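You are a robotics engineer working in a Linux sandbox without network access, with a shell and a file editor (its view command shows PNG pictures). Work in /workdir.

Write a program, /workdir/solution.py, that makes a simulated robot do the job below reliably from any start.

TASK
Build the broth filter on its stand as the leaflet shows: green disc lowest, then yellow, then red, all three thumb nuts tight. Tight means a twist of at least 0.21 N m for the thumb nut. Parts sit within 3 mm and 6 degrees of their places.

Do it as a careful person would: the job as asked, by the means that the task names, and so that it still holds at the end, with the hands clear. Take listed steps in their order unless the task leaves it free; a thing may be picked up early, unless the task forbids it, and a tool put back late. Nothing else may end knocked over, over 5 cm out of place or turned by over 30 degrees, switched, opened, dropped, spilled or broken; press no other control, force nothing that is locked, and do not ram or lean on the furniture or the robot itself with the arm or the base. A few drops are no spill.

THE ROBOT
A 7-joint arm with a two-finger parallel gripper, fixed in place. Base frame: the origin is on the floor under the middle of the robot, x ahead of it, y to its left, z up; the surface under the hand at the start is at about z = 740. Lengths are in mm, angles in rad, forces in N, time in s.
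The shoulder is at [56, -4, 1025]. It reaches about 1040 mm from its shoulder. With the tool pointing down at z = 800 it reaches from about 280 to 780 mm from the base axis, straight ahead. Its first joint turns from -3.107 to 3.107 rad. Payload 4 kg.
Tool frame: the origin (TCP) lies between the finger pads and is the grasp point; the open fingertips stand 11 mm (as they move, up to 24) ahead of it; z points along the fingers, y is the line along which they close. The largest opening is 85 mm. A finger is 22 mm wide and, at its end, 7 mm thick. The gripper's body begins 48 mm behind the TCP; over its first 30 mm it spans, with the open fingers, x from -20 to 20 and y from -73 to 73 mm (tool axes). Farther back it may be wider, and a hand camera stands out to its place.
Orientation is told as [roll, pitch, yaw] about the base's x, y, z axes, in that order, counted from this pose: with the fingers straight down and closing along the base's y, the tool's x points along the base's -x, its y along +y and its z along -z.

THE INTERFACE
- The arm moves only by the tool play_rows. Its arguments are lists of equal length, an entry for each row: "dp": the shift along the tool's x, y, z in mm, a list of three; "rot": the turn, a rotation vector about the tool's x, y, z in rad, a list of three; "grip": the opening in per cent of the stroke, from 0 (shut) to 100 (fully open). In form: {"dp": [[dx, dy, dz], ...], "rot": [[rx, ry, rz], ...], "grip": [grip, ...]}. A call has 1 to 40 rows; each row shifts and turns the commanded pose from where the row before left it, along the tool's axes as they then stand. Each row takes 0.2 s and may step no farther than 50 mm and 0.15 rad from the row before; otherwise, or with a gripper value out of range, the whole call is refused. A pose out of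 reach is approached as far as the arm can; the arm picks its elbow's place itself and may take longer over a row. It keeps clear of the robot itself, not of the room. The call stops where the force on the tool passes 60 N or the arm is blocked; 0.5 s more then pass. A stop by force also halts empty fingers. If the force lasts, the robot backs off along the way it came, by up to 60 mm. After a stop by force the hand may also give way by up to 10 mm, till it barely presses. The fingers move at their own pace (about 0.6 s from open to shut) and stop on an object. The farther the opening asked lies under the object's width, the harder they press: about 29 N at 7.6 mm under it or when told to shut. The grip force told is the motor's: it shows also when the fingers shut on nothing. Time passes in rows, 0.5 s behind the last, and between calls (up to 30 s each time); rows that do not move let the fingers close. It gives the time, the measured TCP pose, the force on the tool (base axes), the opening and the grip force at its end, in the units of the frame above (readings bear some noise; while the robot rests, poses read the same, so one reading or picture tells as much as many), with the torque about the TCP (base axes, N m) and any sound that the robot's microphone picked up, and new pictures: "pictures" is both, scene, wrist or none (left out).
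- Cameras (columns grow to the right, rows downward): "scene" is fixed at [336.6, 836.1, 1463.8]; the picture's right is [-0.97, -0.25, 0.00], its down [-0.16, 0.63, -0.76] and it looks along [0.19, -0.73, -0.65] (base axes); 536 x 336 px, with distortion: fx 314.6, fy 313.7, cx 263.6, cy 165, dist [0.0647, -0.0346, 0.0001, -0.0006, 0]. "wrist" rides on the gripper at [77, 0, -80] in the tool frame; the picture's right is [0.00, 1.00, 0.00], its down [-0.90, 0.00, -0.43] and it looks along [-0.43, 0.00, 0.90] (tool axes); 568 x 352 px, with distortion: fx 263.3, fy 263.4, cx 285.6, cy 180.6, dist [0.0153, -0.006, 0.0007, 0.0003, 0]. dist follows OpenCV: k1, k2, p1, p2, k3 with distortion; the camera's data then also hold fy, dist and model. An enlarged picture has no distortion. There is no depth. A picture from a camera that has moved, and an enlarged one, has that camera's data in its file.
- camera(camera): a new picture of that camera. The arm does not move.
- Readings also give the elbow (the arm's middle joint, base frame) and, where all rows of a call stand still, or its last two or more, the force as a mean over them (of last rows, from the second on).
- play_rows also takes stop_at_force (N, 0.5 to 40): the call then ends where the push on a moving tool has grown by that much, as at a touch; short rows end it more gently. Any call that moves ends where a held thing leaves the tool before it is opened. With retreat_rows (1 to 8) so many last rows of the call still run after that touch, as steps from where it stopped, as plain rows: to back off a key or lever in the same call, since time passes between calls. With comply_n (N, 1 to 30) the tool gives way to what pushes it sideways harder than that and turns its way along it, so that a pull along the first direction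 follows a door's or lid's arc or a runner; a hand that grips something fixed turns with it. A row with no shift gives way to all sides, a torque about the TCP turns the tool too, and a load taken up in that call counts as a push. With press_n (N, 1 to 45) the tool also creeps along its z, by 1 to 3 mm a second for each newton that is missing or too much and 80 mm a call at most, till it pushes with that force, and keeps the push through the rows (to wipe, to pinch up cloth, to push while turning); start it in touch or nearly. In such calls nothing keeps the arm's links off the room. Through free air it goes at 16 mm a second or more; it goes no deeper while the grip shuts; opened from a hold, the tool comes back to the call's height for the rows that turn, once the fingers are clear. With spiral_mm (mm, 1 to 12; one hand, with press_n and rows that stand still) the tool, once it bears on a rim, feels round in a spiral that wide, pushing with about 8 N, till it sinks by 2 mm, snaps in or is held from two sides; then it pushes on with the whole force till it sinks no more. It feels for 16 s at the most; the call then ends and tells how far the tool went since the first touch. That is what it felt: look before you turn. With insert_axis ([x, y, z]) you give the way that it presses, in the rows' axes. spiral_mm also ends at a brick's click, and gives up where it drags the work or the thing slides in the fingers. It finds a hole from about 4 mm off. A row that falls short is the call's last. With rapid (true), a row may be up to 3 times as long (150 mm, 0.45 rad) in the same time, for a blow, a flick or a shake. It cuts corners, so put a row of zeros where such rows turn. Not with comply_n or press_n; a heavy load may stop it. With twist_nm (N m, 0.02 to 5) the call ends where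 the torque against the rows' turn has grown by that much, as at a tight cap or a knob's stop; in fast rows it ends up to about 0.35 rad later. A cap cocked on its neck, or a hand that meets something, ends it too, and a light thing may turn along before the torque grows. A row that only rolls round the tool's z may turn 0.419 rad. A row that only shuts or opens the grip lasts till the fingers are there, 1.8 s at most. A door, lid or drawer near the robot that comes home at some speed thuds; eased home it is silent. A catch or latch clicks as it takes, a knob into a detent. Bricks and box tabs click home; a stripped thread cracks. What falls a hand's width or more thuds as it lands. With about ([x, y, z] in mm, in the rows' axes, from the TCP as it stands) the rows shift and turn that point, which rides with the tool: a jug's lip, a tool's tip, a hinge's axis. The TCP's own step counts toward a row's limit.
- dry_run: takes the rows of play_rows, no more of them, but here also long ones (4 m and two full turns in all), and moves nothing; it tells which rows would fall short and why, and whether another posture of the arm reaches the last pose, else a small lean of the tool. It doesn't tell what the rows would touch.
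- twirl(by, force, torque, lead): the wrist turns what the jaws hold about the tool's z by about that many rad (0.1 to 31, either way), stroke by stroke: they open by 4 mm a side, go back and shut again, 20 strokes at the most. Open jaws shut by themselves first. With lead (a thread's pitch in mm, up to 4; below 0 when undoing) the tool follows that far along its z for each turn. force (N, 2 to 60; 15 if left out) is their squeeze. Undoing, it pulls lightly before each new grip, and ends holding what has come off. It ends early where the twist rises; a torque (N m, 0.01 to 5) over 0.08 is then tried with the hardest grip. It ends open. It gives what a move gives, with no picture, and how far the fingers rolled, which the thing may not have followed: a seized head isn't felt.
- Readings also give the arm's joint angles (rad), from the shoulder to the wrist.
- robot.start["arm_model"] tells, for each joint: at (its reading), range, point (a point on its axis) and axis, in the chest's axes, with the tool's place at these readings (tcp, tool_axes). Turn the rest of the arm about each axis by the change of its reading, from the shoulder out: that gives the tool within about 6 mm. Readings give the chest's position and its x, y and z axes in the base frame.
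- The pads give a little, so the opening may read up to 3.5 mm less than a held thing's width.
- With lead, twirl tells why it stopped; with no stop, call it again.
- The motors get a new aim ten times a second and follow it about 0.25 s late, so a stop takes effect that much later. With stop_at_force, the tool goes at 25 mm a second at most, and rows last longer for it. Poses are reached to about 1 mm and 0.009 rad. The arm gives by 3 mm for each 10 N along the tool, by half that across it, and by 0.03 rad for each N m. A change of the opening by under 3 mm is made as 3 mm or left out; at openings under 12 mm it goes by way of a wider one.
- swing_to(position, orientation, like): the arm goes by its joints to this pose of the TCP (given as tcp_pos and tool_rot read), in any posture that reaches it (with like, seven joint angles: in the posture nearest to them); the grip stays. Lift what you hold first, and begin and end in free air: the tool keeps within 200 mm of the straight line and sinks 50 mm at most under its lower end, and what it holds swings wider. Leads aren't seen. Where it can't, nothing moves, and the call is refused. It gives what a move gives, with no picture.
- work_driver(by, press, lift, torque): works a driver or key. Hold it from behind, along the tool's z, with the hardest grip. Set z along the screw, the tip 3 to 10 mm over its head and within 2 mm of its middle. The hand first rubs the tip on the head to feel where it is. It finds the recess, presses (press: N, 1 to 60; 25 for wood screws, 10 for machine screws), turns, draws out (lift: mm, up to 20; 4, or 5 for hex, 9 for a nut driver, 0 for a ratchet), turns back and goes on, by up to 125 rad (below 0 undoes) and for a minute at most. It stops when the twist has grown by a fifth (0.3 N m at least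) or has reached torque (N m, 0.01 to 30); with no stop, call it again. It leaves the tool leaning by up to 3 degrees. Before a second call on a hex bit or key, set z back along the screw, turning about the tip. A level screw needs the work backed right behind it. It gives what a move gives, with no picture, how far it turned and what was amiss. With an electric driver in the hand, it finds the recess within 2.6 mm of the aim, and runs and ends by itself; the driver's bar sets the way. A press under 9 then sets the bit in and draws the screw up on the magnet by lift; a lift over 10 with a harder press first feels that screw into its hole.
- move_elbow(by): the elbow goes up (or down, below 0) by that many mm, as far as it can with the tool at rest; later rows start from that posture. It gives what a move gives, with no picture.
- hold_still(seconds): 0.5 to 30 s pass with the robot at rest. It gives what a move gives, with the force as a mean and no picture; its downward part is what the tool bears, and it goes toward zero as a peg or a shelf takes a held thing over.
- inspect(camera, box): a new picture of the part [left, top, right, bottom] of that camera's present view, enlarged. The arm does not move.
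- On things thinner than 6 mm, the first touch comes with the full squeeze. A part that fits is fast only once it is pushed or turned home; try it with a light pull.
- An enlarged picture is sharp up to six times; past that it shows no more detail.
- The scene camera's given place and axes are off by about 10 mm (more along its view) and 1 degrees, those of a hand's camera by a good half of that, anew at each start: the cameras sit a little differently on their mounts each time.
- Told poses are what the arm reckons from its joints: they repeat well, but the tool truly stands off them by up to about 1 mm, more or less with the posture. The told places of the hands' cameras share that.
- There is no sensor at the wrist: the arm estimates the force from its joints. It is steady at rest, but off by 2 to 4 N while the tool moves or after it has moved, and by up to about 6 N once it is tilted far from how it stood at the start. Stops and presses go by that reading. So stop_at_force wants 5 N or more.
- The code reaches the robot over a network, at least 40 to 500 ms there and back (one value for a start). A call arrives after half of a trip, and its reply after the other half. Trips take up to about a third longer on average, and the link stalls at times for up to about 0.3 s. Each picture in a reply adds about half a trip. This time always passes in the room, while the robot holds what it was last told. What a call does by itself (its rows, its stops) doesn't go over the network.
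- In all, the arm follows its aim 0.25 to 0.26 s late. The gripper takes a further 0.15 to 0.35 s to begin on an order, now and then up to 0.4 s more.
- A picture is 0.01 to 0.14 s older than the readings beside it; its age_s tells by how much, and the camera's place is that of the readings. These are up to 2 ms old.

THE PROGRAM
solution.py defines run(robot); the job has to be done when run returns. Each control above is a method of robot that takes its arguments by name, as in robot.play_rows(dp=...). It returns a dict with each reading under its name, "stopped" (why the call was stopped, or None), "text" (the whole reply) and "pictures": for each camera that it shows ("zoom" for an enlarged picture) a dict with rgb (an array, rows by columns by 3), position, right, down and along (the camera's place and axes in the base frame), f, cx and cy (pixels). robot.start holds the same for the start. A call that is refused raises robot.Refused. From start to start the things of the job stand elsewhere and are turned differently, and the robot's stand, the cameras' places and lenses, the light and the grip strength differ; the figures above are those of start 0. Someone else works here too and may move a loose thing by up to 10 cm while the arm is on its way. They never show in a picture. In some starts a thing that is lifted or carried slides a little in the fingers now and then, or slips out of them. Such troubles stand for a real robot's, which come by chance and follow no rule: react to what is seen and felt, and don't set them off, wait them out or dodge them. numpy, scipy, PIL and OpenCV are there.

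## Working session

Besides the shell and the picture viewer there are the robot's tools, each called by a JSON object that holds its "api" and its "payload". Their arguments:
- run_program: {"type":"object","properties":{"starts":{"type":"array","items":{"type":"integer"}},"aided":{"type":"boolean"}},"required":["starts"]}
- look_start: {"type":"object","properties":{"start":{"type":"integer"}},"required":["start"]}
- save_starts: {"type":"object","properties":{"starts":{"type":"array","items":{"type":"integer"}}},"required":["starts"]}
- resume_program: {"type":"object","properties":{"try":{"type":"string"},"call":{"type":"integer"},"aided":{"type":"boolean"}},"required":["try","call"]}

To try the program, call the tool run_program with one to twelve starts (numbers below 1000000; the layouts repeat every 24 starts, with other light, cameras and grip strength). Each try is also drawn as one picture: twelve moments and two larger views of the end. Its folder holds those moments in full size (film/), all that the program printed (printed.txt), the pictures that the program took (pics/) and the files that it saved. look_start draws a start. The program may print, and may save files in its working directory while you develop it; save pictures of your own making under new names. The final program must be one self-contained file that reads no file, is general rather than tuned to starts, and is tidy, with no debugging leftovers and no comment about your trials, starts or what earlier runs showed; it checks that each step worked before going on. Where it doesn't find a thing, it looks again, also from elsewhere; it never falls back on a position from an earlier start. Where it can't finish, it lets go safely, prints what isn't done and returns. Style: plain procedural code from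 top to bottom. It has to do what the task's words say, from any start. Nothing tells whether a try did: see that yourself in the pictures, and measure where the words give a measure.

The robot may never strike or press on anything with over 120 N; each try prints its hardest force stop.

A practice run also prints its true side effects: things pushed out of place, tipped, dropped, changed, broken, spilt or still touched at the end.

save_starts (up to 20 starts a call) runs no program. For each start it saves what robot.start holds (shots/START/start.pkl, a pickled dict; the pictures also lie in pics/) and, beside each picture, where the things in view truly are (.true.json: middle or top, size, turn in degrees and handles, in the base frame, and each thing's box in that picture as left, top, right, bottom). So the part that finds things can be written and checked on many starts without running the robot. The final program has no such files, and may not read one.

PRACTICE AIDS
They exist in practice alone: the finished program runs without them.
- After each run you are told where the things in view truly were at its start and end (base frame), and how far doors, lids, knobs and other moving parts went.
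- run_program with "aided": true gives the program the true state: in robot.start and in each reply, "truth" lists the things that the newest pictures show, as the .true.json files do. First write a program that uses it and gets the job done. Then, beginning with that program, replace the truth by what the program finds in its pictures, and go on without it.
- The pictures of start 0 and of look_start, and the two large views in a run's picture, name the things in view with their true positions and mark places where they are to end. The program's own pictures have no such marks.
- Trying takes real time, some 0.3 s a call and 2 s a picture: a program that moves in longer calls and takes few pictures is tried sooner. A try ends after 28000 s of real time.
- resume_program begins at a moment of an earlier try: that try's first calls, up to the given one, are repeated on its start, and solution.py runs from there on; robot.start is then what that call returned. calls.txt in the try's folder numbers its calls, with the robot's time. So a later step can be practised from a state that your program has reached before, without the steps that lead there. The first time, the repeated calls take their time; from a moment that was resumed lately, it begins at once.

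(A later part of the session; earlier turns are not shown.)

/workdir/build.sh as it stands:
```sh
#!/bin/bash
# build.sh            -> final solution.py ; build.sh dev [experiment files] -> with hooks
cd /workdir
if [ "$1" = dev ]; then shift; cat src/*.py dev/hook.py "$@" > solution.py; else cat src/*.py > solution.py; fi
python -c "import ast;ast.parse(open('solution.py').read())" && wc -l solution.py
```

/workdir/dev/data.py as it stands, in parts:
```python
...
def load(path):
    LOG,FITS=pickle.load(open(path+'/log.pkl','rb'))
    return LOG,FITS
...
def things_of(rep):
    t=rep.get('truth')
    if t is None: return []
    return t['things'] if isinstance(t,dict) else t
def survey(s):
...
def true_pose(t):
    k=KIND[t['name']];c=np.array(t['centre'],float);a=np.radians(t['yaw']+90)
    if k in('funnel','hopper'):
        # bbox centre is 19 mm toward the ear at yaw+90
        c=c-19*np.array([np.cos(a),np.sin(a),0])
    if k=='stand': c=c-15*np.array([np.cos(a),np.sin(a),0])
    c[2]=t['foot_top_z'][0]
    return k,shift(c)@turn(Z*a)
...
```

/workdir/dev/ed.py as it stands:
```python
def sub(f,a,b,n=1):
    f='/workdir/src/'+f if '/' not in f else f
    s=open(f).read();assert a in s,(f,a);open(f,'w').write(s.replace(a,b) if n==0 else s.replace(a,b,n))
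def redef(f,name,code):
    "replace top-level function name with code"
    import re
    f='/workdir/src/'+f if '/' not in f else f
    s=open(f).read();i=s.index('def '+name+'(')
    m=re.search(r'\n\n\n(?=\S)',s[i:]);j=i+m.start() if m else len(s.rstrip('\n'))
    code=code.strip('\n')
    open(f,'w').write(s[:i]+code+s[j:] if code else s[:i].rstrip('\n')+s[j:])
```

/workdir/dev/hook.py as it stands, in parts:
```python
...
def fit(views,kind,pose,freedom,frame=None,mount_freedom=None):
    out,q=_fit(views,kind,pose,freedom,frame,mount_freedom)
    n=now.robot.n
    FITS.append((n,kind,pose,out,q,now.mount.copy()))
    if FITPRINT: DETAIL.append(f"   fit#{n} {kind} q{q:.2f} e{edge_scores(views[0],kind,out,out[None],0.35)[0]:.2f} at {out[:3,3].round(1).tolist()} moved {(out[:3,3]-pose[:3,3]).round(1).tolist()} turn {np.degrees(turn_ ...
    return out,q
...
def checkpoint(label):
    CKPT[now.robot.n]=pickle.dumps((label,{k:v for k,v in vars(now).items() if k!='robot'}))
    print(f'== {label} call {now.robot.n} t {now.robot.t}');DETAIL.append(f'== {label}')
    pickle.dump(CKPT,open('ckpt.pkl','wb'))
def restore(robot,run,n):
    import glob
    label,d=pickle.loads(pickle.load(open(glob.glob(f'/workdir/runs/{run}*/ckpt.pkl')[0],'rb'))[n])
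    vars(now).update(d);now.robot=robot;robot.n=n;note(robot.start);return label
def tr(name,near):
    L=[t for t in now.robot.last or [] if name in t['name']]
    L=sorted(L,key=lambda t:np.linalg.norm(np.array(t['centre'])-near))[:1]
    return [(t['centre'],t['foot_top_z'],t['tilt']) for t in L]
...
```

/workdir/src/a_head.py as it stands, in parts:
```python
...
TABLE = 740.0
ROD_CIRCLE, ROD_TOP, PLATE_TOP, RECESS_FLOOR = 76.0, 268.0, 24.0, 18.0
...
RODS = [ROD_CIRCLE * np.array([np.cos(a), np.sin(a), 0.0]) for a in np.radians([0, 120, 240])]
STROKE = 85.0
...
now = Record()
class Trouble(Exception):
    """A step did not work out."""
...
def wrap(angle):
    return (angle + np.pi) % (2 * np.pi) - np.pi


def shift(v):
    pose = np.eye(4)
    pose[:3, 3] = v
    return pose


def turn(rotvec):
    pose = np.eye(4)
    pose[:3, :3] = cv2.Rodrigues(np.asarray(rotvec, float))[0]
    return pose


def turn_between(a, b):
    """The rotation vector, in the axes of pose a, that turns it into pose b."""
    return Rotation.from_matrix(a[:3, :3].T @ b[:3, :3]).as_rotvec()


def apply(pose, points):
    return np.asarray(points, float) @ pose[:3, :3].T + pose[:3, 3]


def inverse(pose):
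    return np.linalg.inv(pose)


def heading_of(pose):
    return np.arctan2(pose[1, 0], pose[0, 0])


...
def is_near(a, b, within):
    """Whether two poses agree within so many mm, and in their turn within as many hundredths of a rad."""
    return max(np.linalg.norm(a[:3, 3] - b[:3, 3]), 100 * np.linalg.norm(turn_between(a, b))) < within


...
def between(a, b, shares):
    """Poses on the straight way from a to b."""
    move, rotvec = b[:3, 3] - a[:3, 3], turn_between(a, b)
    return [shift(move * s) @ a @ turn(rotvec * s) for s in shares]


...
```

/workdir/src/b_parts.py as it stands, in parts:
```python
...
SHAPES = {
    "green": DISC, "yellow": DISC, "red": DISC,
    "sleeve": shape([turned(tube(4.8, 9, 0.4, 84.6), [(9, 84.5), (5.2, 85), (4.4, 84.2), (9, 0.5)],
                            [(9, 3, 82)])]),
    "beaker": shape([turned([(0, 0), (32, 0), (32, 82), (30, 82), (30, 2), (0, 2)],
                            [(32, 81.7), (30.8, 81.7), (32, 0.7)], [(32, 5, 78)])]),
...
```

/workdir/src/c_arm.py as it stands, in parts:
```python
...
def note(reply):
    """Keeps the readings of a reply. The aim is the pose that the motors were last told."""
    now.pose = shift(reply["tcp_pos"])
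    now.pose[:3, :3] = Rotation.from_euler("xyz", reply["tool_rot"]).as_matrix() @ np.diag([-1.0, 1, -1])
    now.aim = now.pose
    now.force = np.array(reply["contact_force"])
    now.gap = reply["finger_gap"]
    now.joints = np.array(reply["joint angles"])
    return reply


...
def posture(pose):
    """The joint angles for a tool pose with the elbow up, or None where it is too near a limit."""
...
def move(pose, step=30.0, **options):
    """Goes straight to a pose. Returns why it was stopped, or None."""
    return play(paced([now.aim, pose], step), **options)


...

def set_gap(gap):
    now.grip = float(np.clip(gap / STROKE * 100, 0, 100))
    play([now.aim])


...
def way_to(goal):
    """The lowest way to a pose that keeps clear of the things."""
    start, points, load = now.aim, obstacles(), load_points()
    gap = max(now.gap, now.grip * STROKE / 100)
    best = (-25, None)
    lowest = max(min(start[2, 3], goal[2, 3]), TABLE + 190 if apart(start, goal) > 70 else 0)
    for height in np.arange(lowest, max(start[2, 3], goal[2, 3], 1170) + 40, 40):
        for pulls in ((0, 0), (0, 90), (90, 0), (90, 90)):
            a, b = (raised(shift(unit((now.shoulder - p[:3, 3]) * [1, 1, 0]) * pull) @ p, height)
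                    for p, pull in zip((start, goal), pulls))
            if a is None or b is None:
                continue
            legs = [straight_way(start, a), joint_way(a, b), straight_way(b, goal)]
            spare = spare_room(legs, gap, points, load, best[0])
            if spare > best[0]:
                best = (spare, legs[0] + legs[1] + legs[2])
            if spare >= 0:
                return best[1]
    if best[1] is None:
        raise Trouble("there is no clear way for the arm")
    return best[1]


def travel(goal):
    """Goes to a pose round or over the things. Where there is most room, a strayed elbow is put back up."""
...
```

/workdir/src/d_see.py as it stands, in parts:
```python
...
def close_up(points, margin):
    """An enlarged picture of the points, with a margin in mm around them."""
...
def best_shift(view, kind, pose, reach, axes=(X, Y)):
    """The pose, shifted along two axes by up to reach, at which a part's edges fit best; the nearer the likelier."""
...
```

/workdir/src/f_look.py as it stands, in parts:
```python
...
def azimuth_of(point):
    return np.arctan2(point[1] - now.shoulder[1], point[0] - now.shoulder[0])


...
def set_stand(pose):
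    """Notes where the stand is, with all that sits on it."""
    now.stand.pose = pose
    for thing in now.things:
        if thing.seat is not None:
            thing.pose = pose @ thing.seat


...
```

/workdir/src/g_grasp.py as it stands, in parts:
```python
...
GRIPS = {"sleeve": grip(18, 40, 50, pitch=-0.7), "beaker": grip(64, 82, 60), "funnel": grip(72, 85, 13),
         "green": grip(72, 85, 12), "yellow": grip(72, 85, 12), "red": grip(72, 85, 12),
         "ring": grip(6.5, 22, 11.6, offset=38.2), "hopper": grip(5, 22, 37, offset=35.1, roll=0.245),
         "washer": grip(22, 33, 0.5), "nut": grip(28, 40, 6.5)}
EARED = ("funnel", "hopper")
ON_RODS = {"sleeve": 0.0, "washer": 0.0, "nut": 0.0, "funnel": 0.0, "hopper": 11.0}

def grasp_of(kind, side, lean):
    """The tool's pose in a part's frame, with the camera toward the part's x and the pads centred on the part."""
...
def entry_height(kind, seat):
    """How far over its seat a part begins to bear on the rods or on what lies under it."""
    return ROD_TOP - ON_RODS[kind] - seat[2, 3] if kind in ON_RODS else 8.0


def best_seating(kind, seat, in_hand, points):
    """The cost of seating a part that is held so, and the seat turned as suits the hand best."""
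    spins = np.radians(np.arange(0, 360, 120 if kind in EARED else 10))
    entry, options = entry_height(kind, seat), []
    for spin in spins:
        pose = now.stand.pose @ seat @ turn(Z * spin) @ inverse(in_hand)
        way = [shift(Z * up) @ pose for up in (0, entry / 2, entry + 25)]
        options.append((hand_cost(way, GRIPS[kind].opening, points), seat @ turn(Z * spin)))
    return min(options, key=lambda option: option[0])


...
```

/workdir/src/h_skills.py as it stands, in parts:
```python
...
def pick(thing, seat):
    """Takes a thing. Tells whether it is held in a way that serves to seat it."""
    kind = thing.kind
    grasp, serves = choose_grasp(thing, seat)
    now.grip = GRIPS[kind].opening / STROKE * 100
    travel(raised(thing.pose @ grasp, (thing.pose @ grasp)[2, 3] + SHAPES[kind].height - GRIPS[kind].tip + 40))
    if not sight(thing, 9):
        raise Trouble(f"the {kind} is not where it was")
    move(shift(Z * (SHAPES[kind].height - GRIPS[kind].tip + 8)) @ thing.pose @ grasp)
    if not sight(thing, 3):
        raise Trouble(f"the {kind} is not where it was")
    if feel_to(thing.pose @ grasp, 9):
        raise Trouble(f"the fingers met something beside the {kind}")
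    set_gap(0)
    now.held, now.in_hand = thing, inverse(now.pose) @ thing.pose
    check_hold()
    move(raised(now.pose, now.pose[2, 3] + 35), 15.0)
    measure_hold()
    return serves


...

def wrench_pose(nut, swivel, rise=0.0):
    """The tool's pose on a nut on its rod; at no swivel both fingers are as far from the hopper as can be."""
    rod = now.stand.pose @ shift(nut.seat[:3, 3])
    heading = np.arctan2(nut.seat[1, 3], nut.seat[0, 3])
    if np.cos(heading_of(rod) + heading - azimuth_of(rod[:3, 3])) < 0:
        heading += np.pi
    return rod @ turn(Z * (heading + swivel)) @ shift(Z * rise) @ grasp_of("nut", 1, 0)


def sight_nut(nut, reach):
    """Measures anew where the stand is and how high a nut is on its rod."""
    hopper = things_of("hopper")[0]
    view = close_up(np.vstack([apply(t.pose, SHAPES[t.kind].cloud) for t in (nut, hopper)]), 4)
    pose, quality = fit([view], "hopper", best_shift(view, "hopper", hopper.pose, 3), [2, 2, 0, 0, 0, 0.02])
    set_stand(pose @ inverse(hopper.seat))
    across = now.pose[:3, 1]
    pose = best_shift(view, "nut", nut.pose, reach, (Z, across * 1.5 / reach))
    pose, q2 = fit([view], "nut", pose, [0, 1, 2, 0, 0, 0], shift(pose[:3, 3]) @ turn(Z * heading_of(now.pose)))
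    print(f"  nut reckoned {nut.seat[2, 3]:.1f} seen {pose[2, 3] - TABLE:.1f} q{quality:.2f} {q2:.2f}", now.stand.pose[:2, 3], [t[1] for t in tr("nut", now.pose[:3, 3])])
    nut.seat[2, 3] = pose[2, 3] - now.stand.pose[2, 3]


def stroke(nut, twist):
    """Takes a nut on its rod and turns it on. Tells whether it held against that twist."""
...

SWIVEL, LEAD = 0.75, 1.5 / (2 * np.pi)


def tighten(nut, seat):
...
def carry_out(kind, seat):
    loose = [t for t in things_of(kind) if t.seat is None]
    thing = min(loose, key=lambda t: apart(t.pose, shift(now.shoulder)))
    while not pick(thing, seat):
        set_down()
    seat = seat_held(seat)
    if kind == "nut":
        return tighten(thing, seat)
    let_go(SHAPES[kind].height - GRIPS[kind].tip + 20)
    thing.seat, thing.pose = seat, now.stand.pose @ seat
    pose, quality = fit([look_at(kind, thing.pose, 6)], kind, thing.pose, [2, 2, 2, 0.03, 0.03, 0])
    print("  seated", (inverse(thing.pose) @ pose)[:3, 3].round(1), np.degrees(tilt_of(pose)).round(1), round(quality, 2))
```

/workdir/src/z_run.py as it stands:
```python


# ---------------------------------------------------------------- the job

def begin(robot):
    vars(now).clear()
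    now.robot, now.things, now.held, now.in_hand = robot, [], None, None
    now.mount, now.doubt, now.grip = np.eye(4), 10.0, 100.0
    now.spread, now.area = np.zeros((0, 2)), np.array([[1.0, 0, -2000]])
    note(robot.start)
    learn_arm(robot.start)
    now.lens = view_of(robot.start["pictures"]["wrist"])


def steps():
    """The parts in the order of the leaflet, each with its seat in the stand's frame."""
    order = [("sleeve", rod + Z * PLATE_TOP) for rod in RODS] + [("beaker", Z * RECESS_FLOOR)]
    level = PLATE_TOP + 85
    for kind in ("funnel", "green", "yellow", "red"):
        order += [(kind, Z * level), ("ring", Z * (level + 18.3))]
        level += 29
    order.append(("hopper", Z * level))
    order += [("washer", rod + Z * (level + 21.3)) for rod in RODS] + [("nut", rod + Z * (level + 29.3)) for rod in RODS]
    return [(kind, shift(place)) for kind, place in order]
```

```bash
cd /workdir && sed -n 22,48p runs/028_start0/detail.txt | cut -c1-120; python - <<'E'
exec(open('/workdir/dev/data.py').read())
import json
for s in range(24):
    v,z,T,st=survey(s)
    t=[t for t in T if 'stand' in t['name']][0];k,p=true_pose(t)
    out=[]
    for rod in RODS:
        a=np.arctan2(rod[1],rod[0]);best=None
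        for half in(0,np.pi):
            qs=[posture(p@shift(rod+Z*(254.3+2+up))@turn(Z*(a+half+sw))@grasp_of('nut',1,0)) for sw in(-.85,.85) for up in (0,45)]
            if all(q is not None for q in qs):
                c=(max(abs(q[6]) for q in qs),min(q[3] for q in qs))
                if best is None or c<best: best=c
        out.append(None if best is None else tuple(np.round(best,2).tolist()))
    print(s,p[:2,3].round(),round(np.linalg.norm(p[:2,3]-now.shoulder[:2])),out)
E
```

```text
   fit#332 nut q0.45 e0.53 at [584.1, -5.9, 1020.8] moved [-0.1, 0.1, -0.1] turn [-0.0, -0.0, 0.0]
   fit#332 rods q0.39 e0.45 at [579.3, 70.8, 740.0] moved [0.0, -0.5, 0.0] turn [0.0, 0.0, 0.0]
   #333 t575.9 play_rows n1  p[583.6, -5.2, 1042.0] F[-2.0, 0.1, 1.3] g28.1 q3=0.199 
   #334 t577.2 play_rows n4 {'stop_at_force': 8} p[584.0, -5.6, 1034.9] F[-2.2, -0.6, 1.9] g28.1 q3=0.195 
   #335 t579.6 play_rows n9 {'twist_nm': 0.4} p[582.5, -5.4, 1034.3] F[-5.6, -0.3, 0.3] g28.1 q3=0.422 
   #336 t580.8 play_rows n1  p[583.5, -5.2, 1034.1] F[-2.4, 0.5, 0.0] g39.9 q3=0.422 mean force: [-3.94, 0.27, 0.43]
   #337 t581.6 play_rows n1  p[583.8, -5.0, 1050.4] F[-1.6, 0.4, -0.9] g39.9 q3=0.426 
   #338 t585.0 play_rows n14  p[584.4, -4.7, 1050.0] F[-3.2, -0.9, -0.6] g39.9 q3=0.091 
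   fit#339 hopper q0.42 e0.59 at [580.0, 71.4, 965.0] moved [-0.1, 0.2, 0.0] turn [-0.0, 0.0, 0.2]
   fit#339 nut q0.52 e0.59 at [584.1, -4.4, 1001.8] moved [0.1, 0.1, -0.5] turn [0.0, 0.0, 0.0]
   #340 t586.0 play_rows n1  p[583.6, -3.8, 1031.8] F[-1.8, -0.8, 1.0] g39.9 q3=0.058 
   #341 t586.8 play_rows n1  p[583.9, -5.1, 1031.8] F[-0.8, -0.4, 0.7] g39.9 q3=0.056 
   #342 t588.0 play_rows n1  p[584.4, -4.8, 1031.9] F[-2.0, 0.5, 0.4] g27.7 q3=0.056 mean force: [-1.34, 0.22, 0.63]
   #343 t591.2 play_rows n13 {'twist_nm': 0.4} p[582.9, -4.6, 1031.5] F[-7.3, 0.3, 2.2] g27.7 q3=0.4 
   #344 t592.8 play_rows n1  p[582.9, -4.6, 1031.6] F[-2.3, -0.4, 1.8] g37.0 q3=0.4 mean force: [-2.7, -0.06, 1.88]
   #345 t596.0 play_rows n13  p[584.1, -5.1, 1032.2] F[-2.8, 0.2, -0.4] g37.0 q3=0.07 
   #346 t597.2 play_rows n1  p[584.4, -4.8, 1032.2] F[-2.1, 0.1, -0.1] g28.1 q3=0.07 mean force: [-2.48, 0.07, -0.22]
   #347 t600.4 play_rows n13 {'twist_nm': 0.4} p[582.6, -4.7, 1031.7] F[-8.5, 0.1, 1.7] g28.1 q3=0.41 
   #348 t602.0 play_rows n1  p[582.6, -4.7, 1031.8] F[-3.1, 0.6, 1.3] g36.0 q3=0.41 mean force: [-3.39, 0.61, 1.28]
   #349 t605.2 play_rows n13  p[584.3, -4.7, 1031.7] F[-2.9, 0.3, -0.3] g36.0 q3=0.08 
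   #350 t606.4 play_rows n1  p[584.5, -4.7, 1031.9] F[-2.3, 0.4, 0.4] g28.1 q3=0.082 mean force: [-2.59, 0.37, 0.02]
   #351 t610.0 play_rows n13 {'twist_nm': 0.4} p[582.4, -4.6, 1031.6] F[-7.2, -2.0, 0.8] g28.1 q3=0.424 
   #352 t611.6 play_rows n1  p[582.4, -4.5, 1031.6] F[-1.9, -0.8, 1.1] g36.0 q3=0.424 mean force: [-2.25, -0.93, 0.87]
   #353 t614.8 play_rows n13  p[583.9, -4.8, 1032.1] F[-2.3, -0.4, 0.3] g36.0 q3=0.091 
   #354 t616.0 play_rows n1  p[584.1, -4.6, 1032.2] F[-1.4, -0.1, 1.1] g28.1 q3=0.091 mean force: [-1.56, -0.12, 0.75]
   #355 t619.1 play_rows n13 {'twist_nm': 0.4} p[582.9, -4.5, 1031.6] F[-4.9, -1.1, -0.4] g28.1 q3=0.433 
   #356 t620.3 play_rows n1  p[584.5, -5.1, 1030.9] F[-2.1, 0.2, 2.0] g37.0 q3=0.433 mean force: [-3.65, -0.2, 0.49]
0 [580.  72.] 525 [(2.38, 1.08), (1.22, 0.68), (1.57, 1.31)]
1 [379. 360.] 481 [(0.86, 0.92), (2.05, 1.37), (2.04, 1.38)]
2 [398. 381.] 510 [(0.9, 0.75), (2.1, 1.26), (1.97, 1.29)]
3 [412. 304.] 465 [(0.9, 1.0), (1.99, 1.44), (2.11, 1.41)]
4 [378. 268.] 416 [(2.28, 1.47), (1.26, 1.24), (1.52, 1.66)]
5 [308. 480.] 540 [(1.29, 1.29), (2.14, 0.92), (1.44, 0.63)]
6 [313. 404.] 477 [(1.04, 0.95), (2.28, 1.33), (1.8, 1.44)]
7 [491. 376.] 572 [(1.94, 0.63), (1.64, 0.45), (1.03, 1.19)]
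8 [403. 348.] 489 [(0.99, 0.88), (2.21, 1.3), (1.87, 1.39)]
9 [411. 285.] 452 [(0.97, 1.6), (1.67, 1.18), (1.86, 1.23)]
10 [432. 331.] 498 [(0.89, 0.82), (2.0, 1.33), (2.08, 1.31)]
11 [480. 281.] 505 [(1.11, 0.8), (1.71, 1.36), (2.35, 1.2)]
12 [ 545. -179.] 517 [(1.0, 1.4), (1.66, 0.87), (1.9, 0.95)]
13 [370. 320.] 446 [(0.86, 1.08), (2.07, 1.48), (2.04, 1.49)]
14 [386. 399.] 515 [(2.11, 1.03), (1.26, 1.39), (1.46, 0.81)]
15 [409. 430.] 554 [(0.87, 0.36), (2.01, 1.1), (2.04, 1.09)]
16 [420. 337.] 493 [(2.35, 1.21), (1.56, 1.43), (1.23, 0.88)]
17 [471. -94.] 422 [(1.03, 1.2), (1.84, 1.6), (2.28, 1.52)]
18 [328. 506.] 573 [(1.15, 1.18), (2.04, 0.67), (1.55, 0.37)]
19 [487. 356.] 556 [(2.13, 0.83), (1.46, 0.51), (1.27, 1.24)]
20 [419. 370.] 516 [(0.86, 0.71), (2.05, 1.25), (2.02, 1.25)]
21 [562. 208.] 544 [(1.2, 0.53), (2.41, 1.01), (1.6, 1.24)]
22 [449. 277.] 477 [(1.01, 0.94), (1.85, 1.43), (2.24, 1.34)]
23 [454. 264.] 475 [(1.02, 0.95), (1.84, 1.44), (2.25, 1.35)]
```

```bash
cd /workdir
cat > /tmp/ed1.py <<'E'
import sys;sys.path.insert(0,'/workdir/dev')
from ed import *
sub('c_arm.py','''    now.gap = reply["finger_gap"]''','''    now.twist = float(np.array(reply["wrist_torque"]) @ now.pose[:3, 2])
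    now.gap = reply["finger_gap"]''')
redef('c_arm.py','play','''
def play(poses, gaps=None, **options):
    """Runs the tool through poses, with an opening for each. Returns why it was stopped, or None."""
    gaps = [now.opening] * len(poses) if gaps is None else gaps
    for first in range(0, len(poses), 40):
        path, now.opening = [now.aim] + poses[first:first + 40], gaps[first:first + 40][-1]
        steps = list(zip(path, path[1:]))
        reply = note(now.robot.play_rows(
            dp=[(a[:3, :3].T @ (b[:3, 3] - a[:3, 3])).round(4).tolist() for a, b in steps],
            rot=[turn_between(a, b).round(6).tolist() for a, b in steps],
            grip=[100 * gap / STROKE for gap in gaps[first:first + 40]], **options))
        if reply["stopped"]:
            return reply["stopped"]
        if "out of reach" not in reply["text"]:
            lag = np.linalg.norm(now.pose[:3, 3] - path[-1][:3, 3])
            now.aim = between(path[-1], now.pose, [0.3 / max(1.2, lag)])[0] if lag < 12 else now.pose
    return None
''')
redef('c_arm.py','set_gap','''
def set_gap(gap):
    play([now.aim], [float(np.clip(gap, 0, STROKE))])
''')
sub('c_arm.py','max(now.gap, now.grip * STROKE / 100)','max(now.gap, now.opening)')
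sub('h_skills.py','now.grip = GRIPS[kind].opening / STROKE * 100','now.opening = GRIPS[kind].opening')
sub('z_run.py','now.mount, now.doubt, now.grip = np.eye(4), 10.0, 100.0','now.mount, now.doubt, now.opening = np.eye(4), 10.0, STROKE')
sub('g_grasp.py','''def best_seating(''','''def wrench_heading(seat):
    """The hand's heading at a nut's rod that keeps both fingers as far from the hopper as can be."""
    heading = heading_of(now.stand.pose) + np.arctan2(seat[1, 3], seat[0, 3])
    return heading if np.cos(heading - azimuth_of((now.stand.pose @ seat)[:3, 3])) > 0 else heading + np.pi


def best_seating(''')
sub('g_grasp.py','''    entry, options = entry_height(kind, seat), []
''','''    if kind == "nut":
        spins = [wrench_heading(seat) + SWIVEL - heading_of(now.stand.pose @ seat @ inverse(in_hand))]
    entry, options = entry_height(kind, seat), []
''')
sub('g_grasp.py','''ON_RODS =''','''SWIVEL = 0.83
ON_RODS =''')
for f in ('wrench_pose','sight_nut','stroke','tighten'): redef('h_skills.py',f,'')
sub('h_skills.py','''SWIVEL, LEAD = 0.75, 1.5 / (2 * np.pi)
''','')
E
python /tmp/ed1.py; tail -22 src/h_skills.py
cat > src/i_nuts.py <<'E'


# ---------------------------------------------------------------- the thumb nuts

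LEAD = 1.25 / (2 * np.pi)
NUT_SEAT = PLATE_TOP + 231.0
NUT_OPEN = 35.0


def wrench_pose(nut, swivel, rise=0.0):
    """The tool's pose at a nut on its rod, at a height that serves all along the thread."""
    place = apply(now.stand.pose, [*nut.seat[:2, 3], NUT_SEAT + 1.5 + rise]) + nut.offset
    return shift(place) @ turn(Z * (wrench_heading(nut.seat) + swivel)) @ grasp_of("nut", 1, 0)


def roll_rows(nut, start, end):
    return [wrench_pose(nut, swivel) for swivel in np.linspace(start, end, int(abs(end - start) / 0.23) + 2)[1:]]


def sight_nut(nut, reach):
    """Measures a nut on its rod from both ends of a stroke. Returns how far it is over its washer."""
    hopper, views = things_of("hopper")[0], []
    shown = np.vstack([apply(t.pose, SHAPES[t.kind].cloud) for t in (nut, hopper)])
    rise = max(0.0, now.aim[2, 3] - wrench_pose(nut, 0)[2, 3])
    set_gap(NUT_OPEN)
    for swivel in (-SWIVEL, SWIVEL):
        if not is_near(now.aim, wrench_pose(nut, swivel, rise), 5):
            move(wrench_pose(nut, swivel, rise))
        views.append(close_up(shown, 4))
    pose = best_shift(views[1], "hopper", hopper.pose, 3)
    for _ in range(2):
        pose, quality = fit(views, "hopper", pose, [2, 2, 1, 0.002, 0.002, 0.02])
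    seen = best_shift(views[1], "nut", pose @ inverse(hopper.seat) @ nut.seat, reach, (Z, now.pose[:3, 1] * 1.5 / reach))
    for _ in range(2):
        seen, share = fit(views, "nut", seen, [1.5, 1.5, 1.5, 0, 0, 0])
    stand = pose @ inverse(hopper.seat)
    set_stand(shift([*stand[:2, 3], TABLE]) @ turn(Z * heading_of(stand)))
    nut.seat[2, 3] = (inverse(stand) @ seen)[2, 3]
    nut.pose = now.stand.pose @ nut.seat
    nut.offset = (seen[:3, 3] - nut.pose[:3, 3]) * [1, 1, 0]
    print(f"  seen {nut.seat[2, 3] - NUT_SEAT:.1f} z{seen[2, 3]:.1f} hz{pose[2, 3]:.1f} q{quality:.2f} {share:.2f}", seen[:2, 3], nut.offset[:2], tr("nut", seen[:3, 3]))
    return nut.seat[2, 3] - NUT_SEAT


def run_down(nut):
    """Turns a nut down its thread till it nearly meets its washer."""
    for _ in range(6):
        height = sight_nut(nut, 3)
        strokes = min(14, round((height - 0.8) / (2 * SWIVEL * LEAD)))
        if strokes < 2:
            return
        forth, back = roll_rows(nut, SWIVEL, -SWIVEL), roll_rows(nut, -SWIVEL, SWIVEL)
        move(back[-1])
        for done in range(0, strokes, 2):
            poses = ([forth[-1]] + back + [back[-1]] + forth) * min(2, strokes - done)
            gaps = ([NUT_OPEN] * (1 + len(back)) + [0.0] * (1 + len(forth))) * min(2, strokes - done)
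            skip = 0 if done else 1 + len(back)
            stopped = play(poses[skip:], gaps[skip:])
            print("   ", now.robot.t, stopped, now.force, round(now.twist, 2), now.gap, now.joints[[2, 6]])
            if stopped or not 24 < now.gap < 31:
                raise Trouble("the fingers lost the nut on its rod")
        nut.seat[2, 3] -= strokes * 2 * SWIVEL * LEAD
        nut.pose = now.stand.pose @ nut.seat
    raise Trouble("a nut does not go down its thread")


def start_nut(nut, seat):
    """Gives the held nut its first turn on the rod and runs it down."""
    rod = now.stand.pose @ seat
    play([rod @ shift(-Z * LEAD * angle) @ turn(-Z * angle) @ inverse(rod) @ now.aim
          for angle in np.linspace(0, 2 * SWIVEL, 15)[1:]])
    nut.seat, nut.offset = shift([*seat[:2, 3], ROD_TOP - 6]), np.zeros(3)
    now.held, nut.pose = None, now.stand.pose @ nut.seat
    run_down(nut)
    move(shift(Z * 25) @ now.aim)
E
python - <<'E'
import sys;sys.path.insert(0,'/workdir/dev')
from ed import *
sub('h_skills.py','return tighten(thing, seat)','return start_nut(thing, seat)')
sub('/workdir/dev/hook.py',"note(robot.start);return label","note(robot.start);now.opening=vars(now).get('opening',vars(now).get('grip',100)*.85);return label")
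E
cat > dev/e9.py <<'E'
OFF=np.zeros(3)
def experiment(robot):
    np.set_printoptions(precision=1,suppress=True)
    restore(robot,'025_start0',318)
    for i in range(16,19): checkpoint(i);carry_out(*steps()[i])
    checkpoint(19)
    nuts=[t for t in things_of('nut') if t.seat is not None]
    for rnd in range(7):
        tight=0
        for nut in nuts:
            travel(wrench_pose(nut,SWIVEL,22));move(wrench_pose(nut,SWIVEL))
            set_gap(0);t0=now.twist
            st=play(roll_rows(nut,SWIVEL,-SWIVEL),twist_nm=0.3)
            print(rnd,'turned',round(wrap(wrench_heading(nut.seat)+SWIVEL-heading_of(now.pose)),2),bool(st),round(t0,2),round(now.twist,2),now.force,now.gap)
            tight+=bool(st)
            set_gap(NUT_OPEN);move(shift(Z*22)@now.aim)
        now.robot.camera(camera='wrist');print([(t['foot_top_z'][0],t['tilt']) for t in now.robot.last if t['name'] in('thumb nut','filter hopper')])
        if tight==3: break
    checkpoint(20)
    for k in range(2):
        move(wrench_pose(nut,SWIVEL,22));move(wrench_pose(nut,SWIVEL));set_gap(0);L=[]
        for a in np.arange(SWIVEL,-SWIVEL,-0.1):
            move(wrench_pose(nut,a));L.append(round(now.twist,2))
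        print(L,now.gap);set_gap(NUT_OPEN);move(shift(Z*22)@now.aim)
    move(shift(Z*40)@now.aim);now.robot.camera(camera='wrist');print([t for t in now.robot.last if t['name'] in('thumb nut',)][:1])
E
./build.sh dev dev/e9.py
```

```text
        stopped = move(over(aim - 3), 5.0, stop_at_force=13)
    print(kind, "height", round(height(), 1), bool(stopped), now.force, now.gap)
    if height() > aim + 5:
        move(over(entry + 25))
        raise Trouble(f"the {kind} did not go down to its seat")
    return seat




def carry_out(kind, seat):
    loose = [t for t in things_of(kind) if t.seat is None]
    thing = min(loose, key=lambda t: apart(t.pose, shift(now.shoulder)))
    while not pick(thing, seat):
        set_down()
    seat = seat_held(seat)
    if kind == "nut":
        return tighten(thing, seat)
    let_go(SHAPES[kind].height - GRIPS[kind].tip + 20)
    thing.seat, thing.pose = seat, now.stand.pose @ seat
    pose, quality = fit([look_at(kind, thing.pose, 6)], kind, thing.pose, [2, 2, 2, 0.03, 0.03, 0])
    print("  seated", (inverse(thing.pose) @ pose)[:3, 3].round(1), np.degrees(tilt_of(pose)).round(1), round(quality, 2))
1457 solution.py
```

{"api": "resume_program", "payload": {"try": "025_start0", "call": 318, "aided": true}}

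```text
start 0: the program ran to its end; ended at 808 s after 86 calls; force stops 0; side effects: bf nut2 is still touched; picture: runs/029_start0/film.png
truly, at the start (base frame, mm): filter stand middle [581.0, 57.0, 874.0], turned -178.0 degrees; steel beaker middle [401.0, 19.0, 781.0], turned 17.0 degrees; funnel plate middle [416.0, -136.0, 753.0], turned -86.0 degrees; seal ring middle [370.0, 211.0, 749.0], turned 172.0 degrees; fine filter disc middle [498.0, 454.0, 753.0], turned -90.0 degrees; seal ring middle [510.0, 344.0, 749.0], turned -98.0 degrees; medium filter disc middle [486.0, 243.0, 753.0], turned -90.0 degrees; seal ring middle [394.0, 429.0, 749.0], turned -101.0 degrees; coarse filter disc middle [644.0, 214.0, 753.0], turned -175.0 degrees; seal ring middle [666.0, 464.0, 749.0], turned -105.0 degrees; filter hopper middle [611.0, -128.0, 769.0], turned -87.0 degrees; long sleeve middle [401.0, -345.0, 794.0], turned -96.0 degrees; thick washer middle [516.0, -463.0, 744.0], turned 78.0 degrees; long sleeve middle [455.0, -351.0, 794.0], turned -96.0 degrees; thick washer middle [392.0, -419.0, 744.0], turned -171.0 degrees; long sleeve middle [510.0, -357.0, 794.0], turned -96.0 degrees
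truly, at the end (base frame, mm): filter stand middle [581.0, 56.0, 874.0], turned -178.0 degrees; steel beaker middle [581.0, 71.0, 799.0], turned -10.0 degrees; funnel plate middle [598.0, 82.0, 862.0], turned -58.0 degrees; seal ring middle [582.0, 72.0, 876.0], turned 106.0 degrees; fine filter disc middle [583.0, 72.0, 891.0], turned -77.0 degrees; seal ring middle [583.0, 71.0, 934.0], turned -95.0 degrees; medium filter disc middle [583.0, 71.0, 920.0], turned -147.0 degrees; seal ring middle [583.0, 72.0, 905.0], turned -119.0 degrees; coarse filter disc middle [582.0, 71.0, 949.0], turned 148.0 degrees; seal ring middle [581.0, 71.0, 963.0], turned -13.0 degrees; filter hopper middle [597.0, 81.0, 994.0], turned -58.0 degrees; thick washer middle [645.0, 112.0, 991.0], turned 51.0 degrees; long sleeve middle [645.0, 112.0, 806.0], turned -84.0 degrees; long sleeve middle [514.0, 107.0, 806.0], turned -83.0 degrees; thick washer middle [514.0, 106.0, 991.0], turned -34.0 degrees; thumb nut middle [584.0, -5.0, 1005.0], turned 79.0 degrees
== 16 call 318 t 554.0
nut entry -3.7 False [-2.6  0.3  2. ] 28.1
nut height 10.0 False [-2.6  0.3  2. ] 28.1
  seen 6.6 z1001.1 hz964.5 q0.34 0.42 [583.8  -3.9] [0.9 0.3] []
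    594.1 None [-2.2  2.7  0.5] 0.18 27.1 [ 0.4 -2.2]
    604.1 None [-5.4 -0.1  1.1] 0.18 28.1 [ 0.4 -2.2]
    613.9 None [-4.9 -1.2 -0.6] 0.21 27.7 [ 0.4 -2.2]
    623.7 None [-5.2 -0.2 -0.1] 0.09 27.1 [ 0.4 -2.2]
    633.5 None [-4.2 -1.5  1.6] 0.16 28.1 [ 0.4 -2.2]
    643.6 None [-6.2 -1.1  1.6] 0.09 27.7 [ 0.4 -2.2]
    654.5 None [-5.3 -1.2 -0.3] 0.1 27.1 [ 0.5 -2.2]
  seen 1.5 z996.7 hz965.2 q0.35 0.40 [583.9  -4.2] [-0.1  0.4] []
    667.8 None [-5.6 -1.2  1.4] 0.05 28.1 [ 0.4 -2.2]
  seen 0.7 z996.0 hz965.3 q0.38 0.38 [583.9  -4.4] [0.1 0.1] []
== 17 call 358 t 674.3
nut entry -3.7 False [-0.9  0.7  2.3] 28.1
nut height 10.0 False [-0.9  0.7  2.3] 28.1
  seen 6.5 z1001.7 hz965.3 q0.41 0.42 [645.4 111.8] [1.  0.6] [([584.0, -5.0, 1005.0], [997.0, 1013.0], 0)]
    712.8 None [-6.  -0.3  0.7] 0.1 27.7 [ 0.1 -0.4]
    722.4 None [-5.3 -0.9  1. ] 0.12 27.1 [ 0.1 -0.4]
    732.3 None [-4.4  2.  -0.6] -0.01 27.7 [ 0.1 -0.4]
    741.9 None [-4.8 -1.1  1.3] 0.14 28.1 [ 0.1 -0.4]
    752.1 None [-7.3  0.5  0.2] 0.21 27.1 [ 0.1 -0.4]
    762.6 None [-5.9  1.4  0.5] 0.15 27.1 [ 0.1 -0.4]
    772.5 None [-7.5  0.5  0.6] 0.13 27.1 [ 0.1 -0.4]
  seen 1.5 z996.7 hz965.4 q0.34 0.46 [645.1 111.9] [0.3 0.3] [([584.0, -5.0, 1005.0], [997.0, 1013.0], 0)]
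    786.7 None [-7.2  1.6  0.8] 0.12 27.7 [ 0.1 -0.4]
  seen 0.9 z996.3 hz965.4 q0.36 0.47 [645.5 111.9] [0.2 0.3] [([584.0, -5.0, 1005.0], [997.0, 1013.0], 0)]
== 18 call 396 t 793.1
Trouble('the nut cannot be seated as it is held') ['run:1414', 'experiment:1437', 'carry_out:1258', 'seat_held:1222']
cpu 12 calls 87
```

```bash
cd /workdir && python - <<'E'
import sys;sys.path.insert(0,'/workdir/dev')
from ed import *
sub('g_grasp.py','''    if kind == "nut":
        spins = [wrench_heading(seat) + SWIVEL - heading_of(now.stand.pose @ seat @ inverse(in_hand))]
    entry, options = entry_height(kind, seat), []
''','''    entry, options = entry_height(kind, seat), []
    heights = (0, entry / 2, entry + 25)
    if kind == "nut":
        spins = [wrench_heading(seat) + SWIVEL - heading_of(now.stand.pose @ seat @ inverse(in_hand))]
        heights = (entry, entry + 25)
''')
sub('g_grasp.py','for up in (0, entry / 2, entry + 25)]','for up in heights]')
sub('i_nuts.py','1.25 /','1.35 /')
sub('/workdir/dev/e9.py',"restore(robot,'025_start0',318)","restore(robot,'029_start0',396)")
sub('/workdir/dev/e9.py',"range(16,19)","range(18,19)")
E
./build.sh dev dev/e9.py; grep -c . runs/029_start0/calls.txt; tail -12 runs/029_start0/calls.txt
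```

```text
1459 solution.py
404
393 788.4 s inspect
394 791.8 s play_rows
395 791.9 s inspect
396 793.1 s play_rows
397 801.5 s play_rows
398 801.6 s inspect
399 803.0 s play_rows
400 803.1 s inspect
401 804.8 s play_rows
402 806.0 s play_rows
403 807.4 s play_rows
404 807.5 s inspect
```

{"api": "resume_program", "payload": {"try": "029_start0", "call": 396, "aided": true}}

```text
start 0: the program ran to its end; ended at 835 s after 21 calls; force stops 0; side effects: bf base is still touched; picture: runs/030_start0/film.png
truly, at the start (base frame, mm): filter stand middle [581.0, 57.0, 874.0], turned -178.0 degrees; steel beaker middle [401.0, 19.0, 781.0], turned 17.0 degrees; funnel plate middle [416.0, -136.0, 753.0], turned -86.0 degrees; seal ring middle [370.0, 211.0, 749.0], turned 172.0 degrees; fine filter disc middle [498.0, 454.0, 753.0], turned -90.0 degrees; seal ring middle [510.0, 344.0, 749.0], turned -98.0 degrees; medium filter disc middle [486.0, 243.0, 753.0], turned -90.0 degrees; seal ring middle [394.0, 429.0, 749.0], turned -101.0 degrees; coarse filter disc middle [644.0, 214.0, 753.0], turned -175.0 degrees; seal ring middle [666.0, 464.0, 749.0], turned -105.0 degrees; filter hopper middle [611.0, -128.0, 769.0], turned -87.0 degrees; long sleeve middle [401.0, -345.0, 794.0], turned -96.0 degrees; thick washer middle [516.0, -463.0, 744.0], turned 78.0 degrees; long sleeve middle [455.0, -351.0, 794.0], turned -96.0 degrees; thick washer middle [392.0, -419.0, 744.0], turned -171.0 degrees; long sleeve middle [510.0, -357.0, 794.0], turned -96.0 degrees
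truly, at the end (base frame, mm): filter stand middle [581.0, 56.0, 874.0], turned -178.0 degrees; steel beaker middle [581.0, 71.0, 799.0], turned -10.0 degrees; funnel plate middle [598.0, 82.0, 862.0], turned -58.0 degrees; seal ring middle [582.0, 72.0, 876.0], turned 106.0 degrees; fine filter disc middle [583.0, 72.0, 891.0], turned -77.0 degrees; seal ring middle [583.0, 71.0, 934.0], turned -95.0 degrees; medium filter disc middle [583.0, 71.0, 920.0], turned -147.0 degrees; seal ring middle [583.0, 72.0, 905.0], turned -119.0 degrees; coarse filter disc middle [582.0, 71.0, 949.0], turned 148.0 degrees; seal ring middle [581.0, 71.0, 963.0], turned -13.0 degrees; filter hopper middle [597.0, 81.0, 994.0], turned -58.0 degrees; long sleeve middle [583.0, -5.0, 807.0], turned 83.0 degrees; thick washer middle [645.0, 112.0, 991.0], turned 51.0 degrees; long sleeve middle [645.0, 112.0, 806.0], turned -84.0 degrees; thick washer middle [584.0, -5.0, 991.0], turned 44.0 degrees; long sleeve middle [513.0, 107.0, 806.0], turned -83.0 degrees
== 18 call 396 t 793.1
nut entry -1.1 False [-1.1 -0.3  6. ] 27.1
nut height 12.6 False [-1.1 -0.3  6. ] 27.1
  seen 8.0 z1001.9 hz963.8 q0.39 0.10 [514.6 106.2] [0.3 0. ] []
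    834.9 None [-2.9 -2.1 -0.8] 0.26 7.3 [ 0.2 -1.5]
Trouble('the fingers lost the nut on its rod') ['run:1416', 'experiment:1439', 'carry_out:1262', 'start_nut:1340', 'run_down:1327']
cpu 4 calls 22
```

```bash
cd /workdir; cat runs/030_start0/detail.txt | cut -c1-170; python dev/ov.py 030 1 1 | head -1
```

```text
== 18
   #397 t801.5 play_rows n31  p[630.1, -298.3, 819.6] F[-1.4, 0.9, -0.7] g40.9 q3=0.251 
   fit#398 nut q0.46 e0.60 at [630.7, -297.1, 740.0] moved [0.0, -0.1, 0.0] turn [0.0, 0.0, 0.0]
   #399 t803.0 play_rows n3  p[630.3, -298.1, 788.1] F[-3.0, -0.9, -0.5] g40.9 q3=0.246 
   fit#400 nut q0.50 e0.64 at [630.8, -296.9, 740.0] moved [0.1, 0.1, 0.0] turn [0.0, 0.0, 0.0]
   #401 t804.8 play_rows n5 {'stop_at_force': 9} p[630.8, -298.8, 770.7] F[-1.6, -1.0, 2.1] g40.9 q3=0.244 
   #402 t806.0 play_rows n1  p[630.8, -298.6, 770.6] F[-2.1, -0.5, 1.7] g27.1 q3=0.246 mean force: [-2.08, -0.54, 1.81]
   #403 t807.4 play_rows n4  p[631.4, -299.0, 806.7] F[-3.4, -0.3, -1.0] g27.1 q3=0.253 
   fit#404 nut q0.36 e0.55 at [631.7, -297.4, 776.1] moved [0.3, 0.0, -0.0] turn [0.0, 0.0, 0.0]
   fit#404 nut q0.49 e0.60 at [631.7, -297.4, 775.3] moved [-0.0, -0.0, -0.3] turn [-0.8, -0.2, 0.0]
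   fit#404 nut q0.50 e0.59 at [631.7, -297.3, 775.1] moved [-0.0, 0.1, -0.2] turn [-0.3, -0.1, -0.0]
   #405 t813.2 play_rows n22  p[517.6, 105.5, 1063.6] F[-1.4, 0.3, 0.1] g27.1 q3=-0.171 
   fit#406 nut q0.21 e0.52 at [515.2, 104.8, 1032.1] moved [0.1, -0.4, 0.0] turn [0.0, 0.0, 0.0]
   fit#406 nut q0.51 e0.75 at [514.5, 103.6, 1032.2] moved [-0.2, -1.1, -0.4] turn [0.7, 0.5, 0.0]
   fit#406 nut q0.54 e0.76 at [514.3, 103.4, 1032.0] moved [-0.3, -0.2, -0.3] turn [0.3, -0.1, 0.0]
   fit#406 rods q0.60 e0.51 at [581.5, 71.6, 740.0] moved [-0.1, -0.1, 0.0] turn [0.0, 0.0, 0.0]
   #407 t814.3 play_rows n1  p[517.1, 108.5, 1051.4] F[-1.5, 0.4, -1.1] g27.1 q3=-0.173 
   fit#408 nut q0.24 e0.68 at [514.3, 106.6, 1019.7] moved [0.0, 0.1, -0.0] turn [0.0, -0.0, -0.0]
   fit#408 nut q0.54 e0.76 at [514.4, 106.4, 1018.8] moved [0.1, -0.2, 0.1] turn [0.3, 0.0, 0.0]
   fit#408 nut q0.55 e0.76 at [514.5, 106.4, 1018.9] moved [0.1, 0.0, 0.1] turn [0.0, -0.2, 0.0]
   fit#408 rods q0.40 e0.46 at [582.6, 72.3, 740.0] moved [0.1, 0.2, 0.0] turn [0.0, 0.0, 0.0]
   #409 t815.5 play_rows n1  p[518.2, 108.7, 1044.4] F[-1.5, -0.5, 1.0] g27.1 q3=-0.173 
   #410 t816.9 play_rows n4 {'stop_at_force': 8} p[518.3, 108.7, 1039.4] F[-1.1, -0.3, 6.0] g27.1 q3=-0.173 
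   #411 t820.3 play_rows n14  p[517.1, 102.9, 1039.1] F[-2.8, -0.3, 4.8] g27.1 q3=0.173 
   #412 t821.9 play_rows n1  p[517.1, 103.0, 1039.1] F[-1.6, 0.5, -0.9] g35.3 q3=0.173 mean force: [-1.61, 0.55, -0.83] | heard: thud
   #414 t825.4 play_rows n14  p[515.4, 106.8, 1036.2] F[-2.2, -2.0, -0.4] g35.3 q3=-0.164 
   fit#415 hopper q0.33 e0.60 at [582.2, 71.7, 964.2] moved [0.1, -0.1, -0.8] turn [0.0, 0.0, 0.1]
   fit#415 hopper q0.39 e0.59 at [582.2, 71.5, 963.8] moved [0.0, -0.2, -0.4] turn [0.0, 0.0, -0.1]
   fit#415 nut q0.10 e0.04 at [514.4, 106.2, 1001.6] moved [-0.1, -0.1, 0.2] turn [0.0, 0.0, 0.0]
   fit#415 nut q0.10 e0.04 at [514.6, 106.2, 1001.9] moved [0.2, 0.0, 0.3] turn [0.0, 0.0, 0.0]
   #416 t826.9 play_rows n1  p[514.9, 105.4, 1026.7] F[-1.3, -1.0, 0.7] g35.3 q3=-0.162 
   #417 t834.9 play_rows n27  p[513.5, 105.1, 1026.0] F[-2.9, -2.1, -0.8] g7.3 q3=0.188 
[(398, 'insp'), (400, 'insp'), (404, 'insp'), (406, 'insp'), (408, 'insp'), (413, 'insp'), (415, 'insp')]
```

```bash
cd /workdir && python dev/ov.py 030 2 1.3 406:nut,rods 408:nut,rods 408 415:hopper; python - <<'E'
import pickle
LOG,F=pickle.load(open('/workdir/runs/030_start0/log.pkl','rb'))
for n,name,kw,rep,p in LOG:
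    if n in(10,12,19,17):
        t=rep['truth'];t=t['things'] if isinstance(t,dict) else t
        print(n,[(x['name'],x['centre'],x['foot_top_z'],x['tilt']) for x in t if x['name'] in('thumb nut','thick washer')])
print([l[0] for l in LOG])
E
```

```text
[0, 397, 398, 399, 400, 401, 402, 403, 404, 405, 406, 407, 408, 409, 410, 411, 412, 413, 414, 415, 416, 417]
```

View /tmp/m.png

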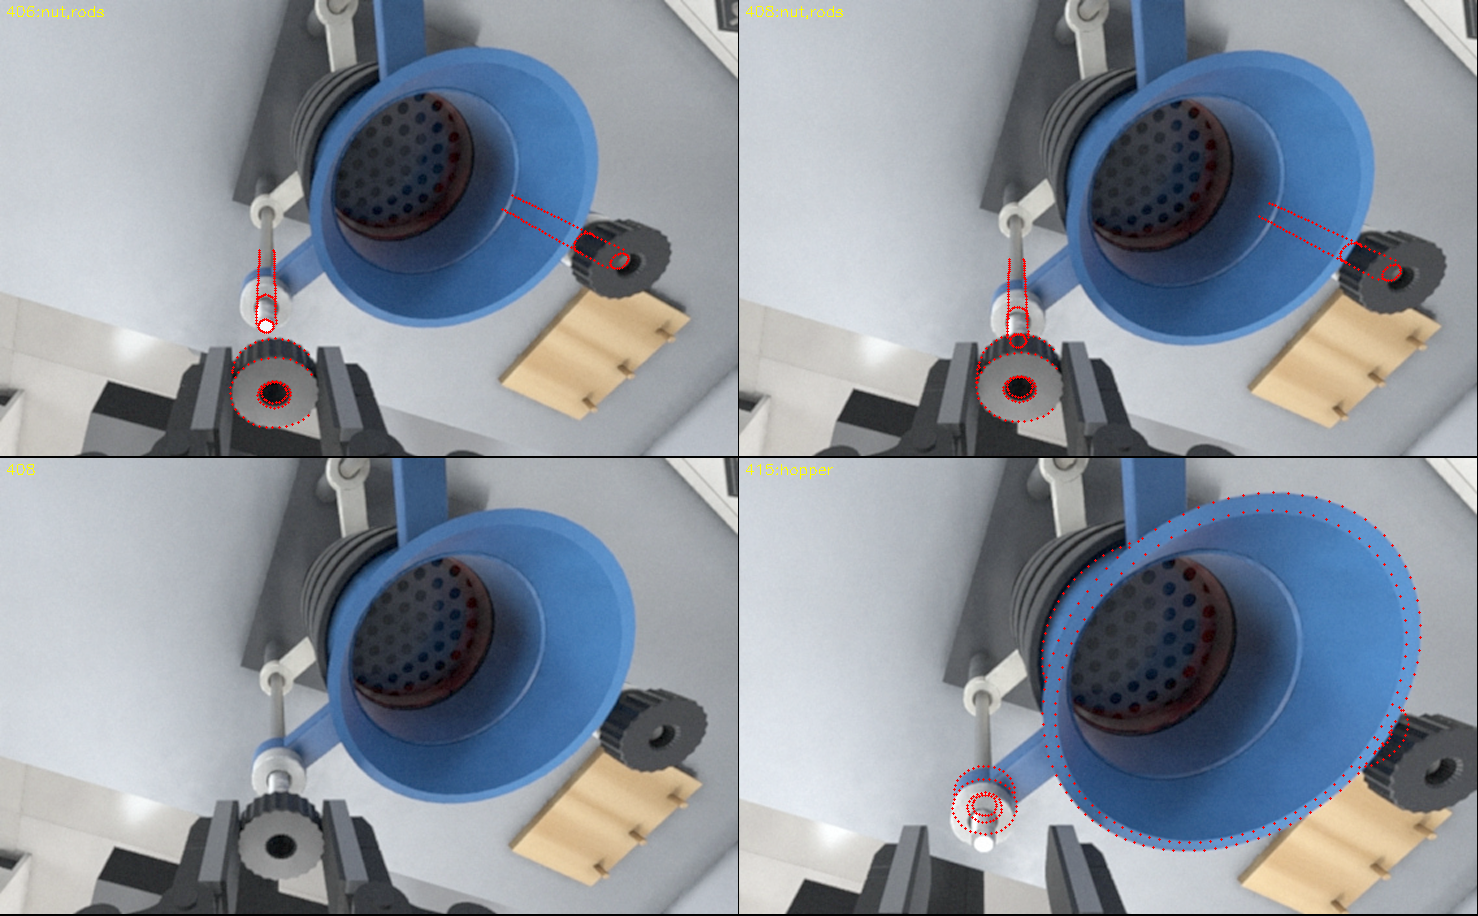

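```bash
cd /workdir && python - <<'E'
exec(open('/workdir/dev/data.py').read())
import json
for s in range(24):
    v,z,T,st=survey(s)
    for f in glob.glob(f'/workdir/shots/{s}/pics/*.true.json'):
        d=json.load(open(f));d=d['things'] if isinstance(d,dict) else d
        for t in d:
            if not any(t['name']==u['name'] and np.linalg.norm(np.array(t['centre'])-u['centre'])<5 for u in T): T.append(t)
    W=[t for t in T if t['name']=='thick washer'];N=[t for t in T if t['name']=='thumb nut']
    print(s,len(W),len(N),[(t['name'][:7],t['centre'],t['foot_top_z'],t['tilt'],t['size']) for t in T if t['tilt']>2], 'z',[t['foot_top_z'][0]-740 for t in W+N], 'r',[round(np.hypot(*t['centre'][:2])) for t in W+N])
print(T[0])
E
```

```text
0 3 2 [] z [0.0, 0.0, 0.0, 0.0, 12.0] r [693, 574, 749, 422, 523]
1 2 0 [] z [0.0, 0.0] r [772, 667]
2 2 0 [] z [0.0, 0.0] r [863, 710]
3 2 0 [] z [0.0, 0.0] r [544, 751]
4 2 0 [] z [0.0, 0.0] r [363, 553]
5 2 0 [] z [0.0, 0.0] r [689, 841]
6 2 0 [] z [0.0, 0.0] r [761, 677]
7 2 0 [] z [12.0, 0.0] r [702, 566]
8 2 0 [] z [0.0, 0.0] r [764, 634]
9 3 0 [] z [0.0, 0.0, 0.0] r [844, 580, 761]
10 3 0 [] z [0.0, 0.0, 0.0] r [517, 650, 729]
11 2 0 [('thick w', [636.0, -107.0, 751.0], [736.0, 765.0], 61, [22.0, 22.0, 8.0])] z [0.0, -4.0] r [626, 645]
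12 3 0 [] z [0.0, 0.0, 0.0] r [803, 746, 603]
13 3 1 [('thick w', [572.0, -28.0, 744.0], [740.0, 748.0], 180, [22.0, 22.0, 8.0])] z [0.0, 0.0, 0.0, 0.0] r [374, 573, 379, 757]
14 3 0 [('thick w', [656.0, 180.0, 750.0], [736.0, 764.0], 54, [22.0, 22.0, 8.0])] z [0.0, 0.0, -4.0] r [397, 796, 680]
15 2 0 [] z [12.0, 0.0] r [651, 808]
16 2 0 [] z [0.0, 0.0] r [531, 788]
17 2 0 [('thick w', [408.0, -456.0, 751.0], [736.0, 765.0], 61, [22.0, 22.0, 8.0])] z [0.0, -4.0] r [407, 612]
18 2 0 [] z [0.0, 12.0] r [678, 567]
19 2 0 [] z [12.0, 0.0] r [756, 844]
20 3 0 [] z [0.0, 0.0, 12.0] r [670, 589, 666]
21 2 0 [] z [0.0, 0.0] r [706, 703]
22 3 0 [] z [0.0, 0.0, 0.0] r [572, 690, 893]
23 2 0 [] z [12.0, 0.0] r [737, 655]
{'name': 'filter stand', 'centre': [465.0, 275.0, 874.0], 'size': [180.0, 160.0, 268.0], 'yaw': -45.0, 'tilt': 0, 'foot_top_z': [740.0, 1008.0]}
```

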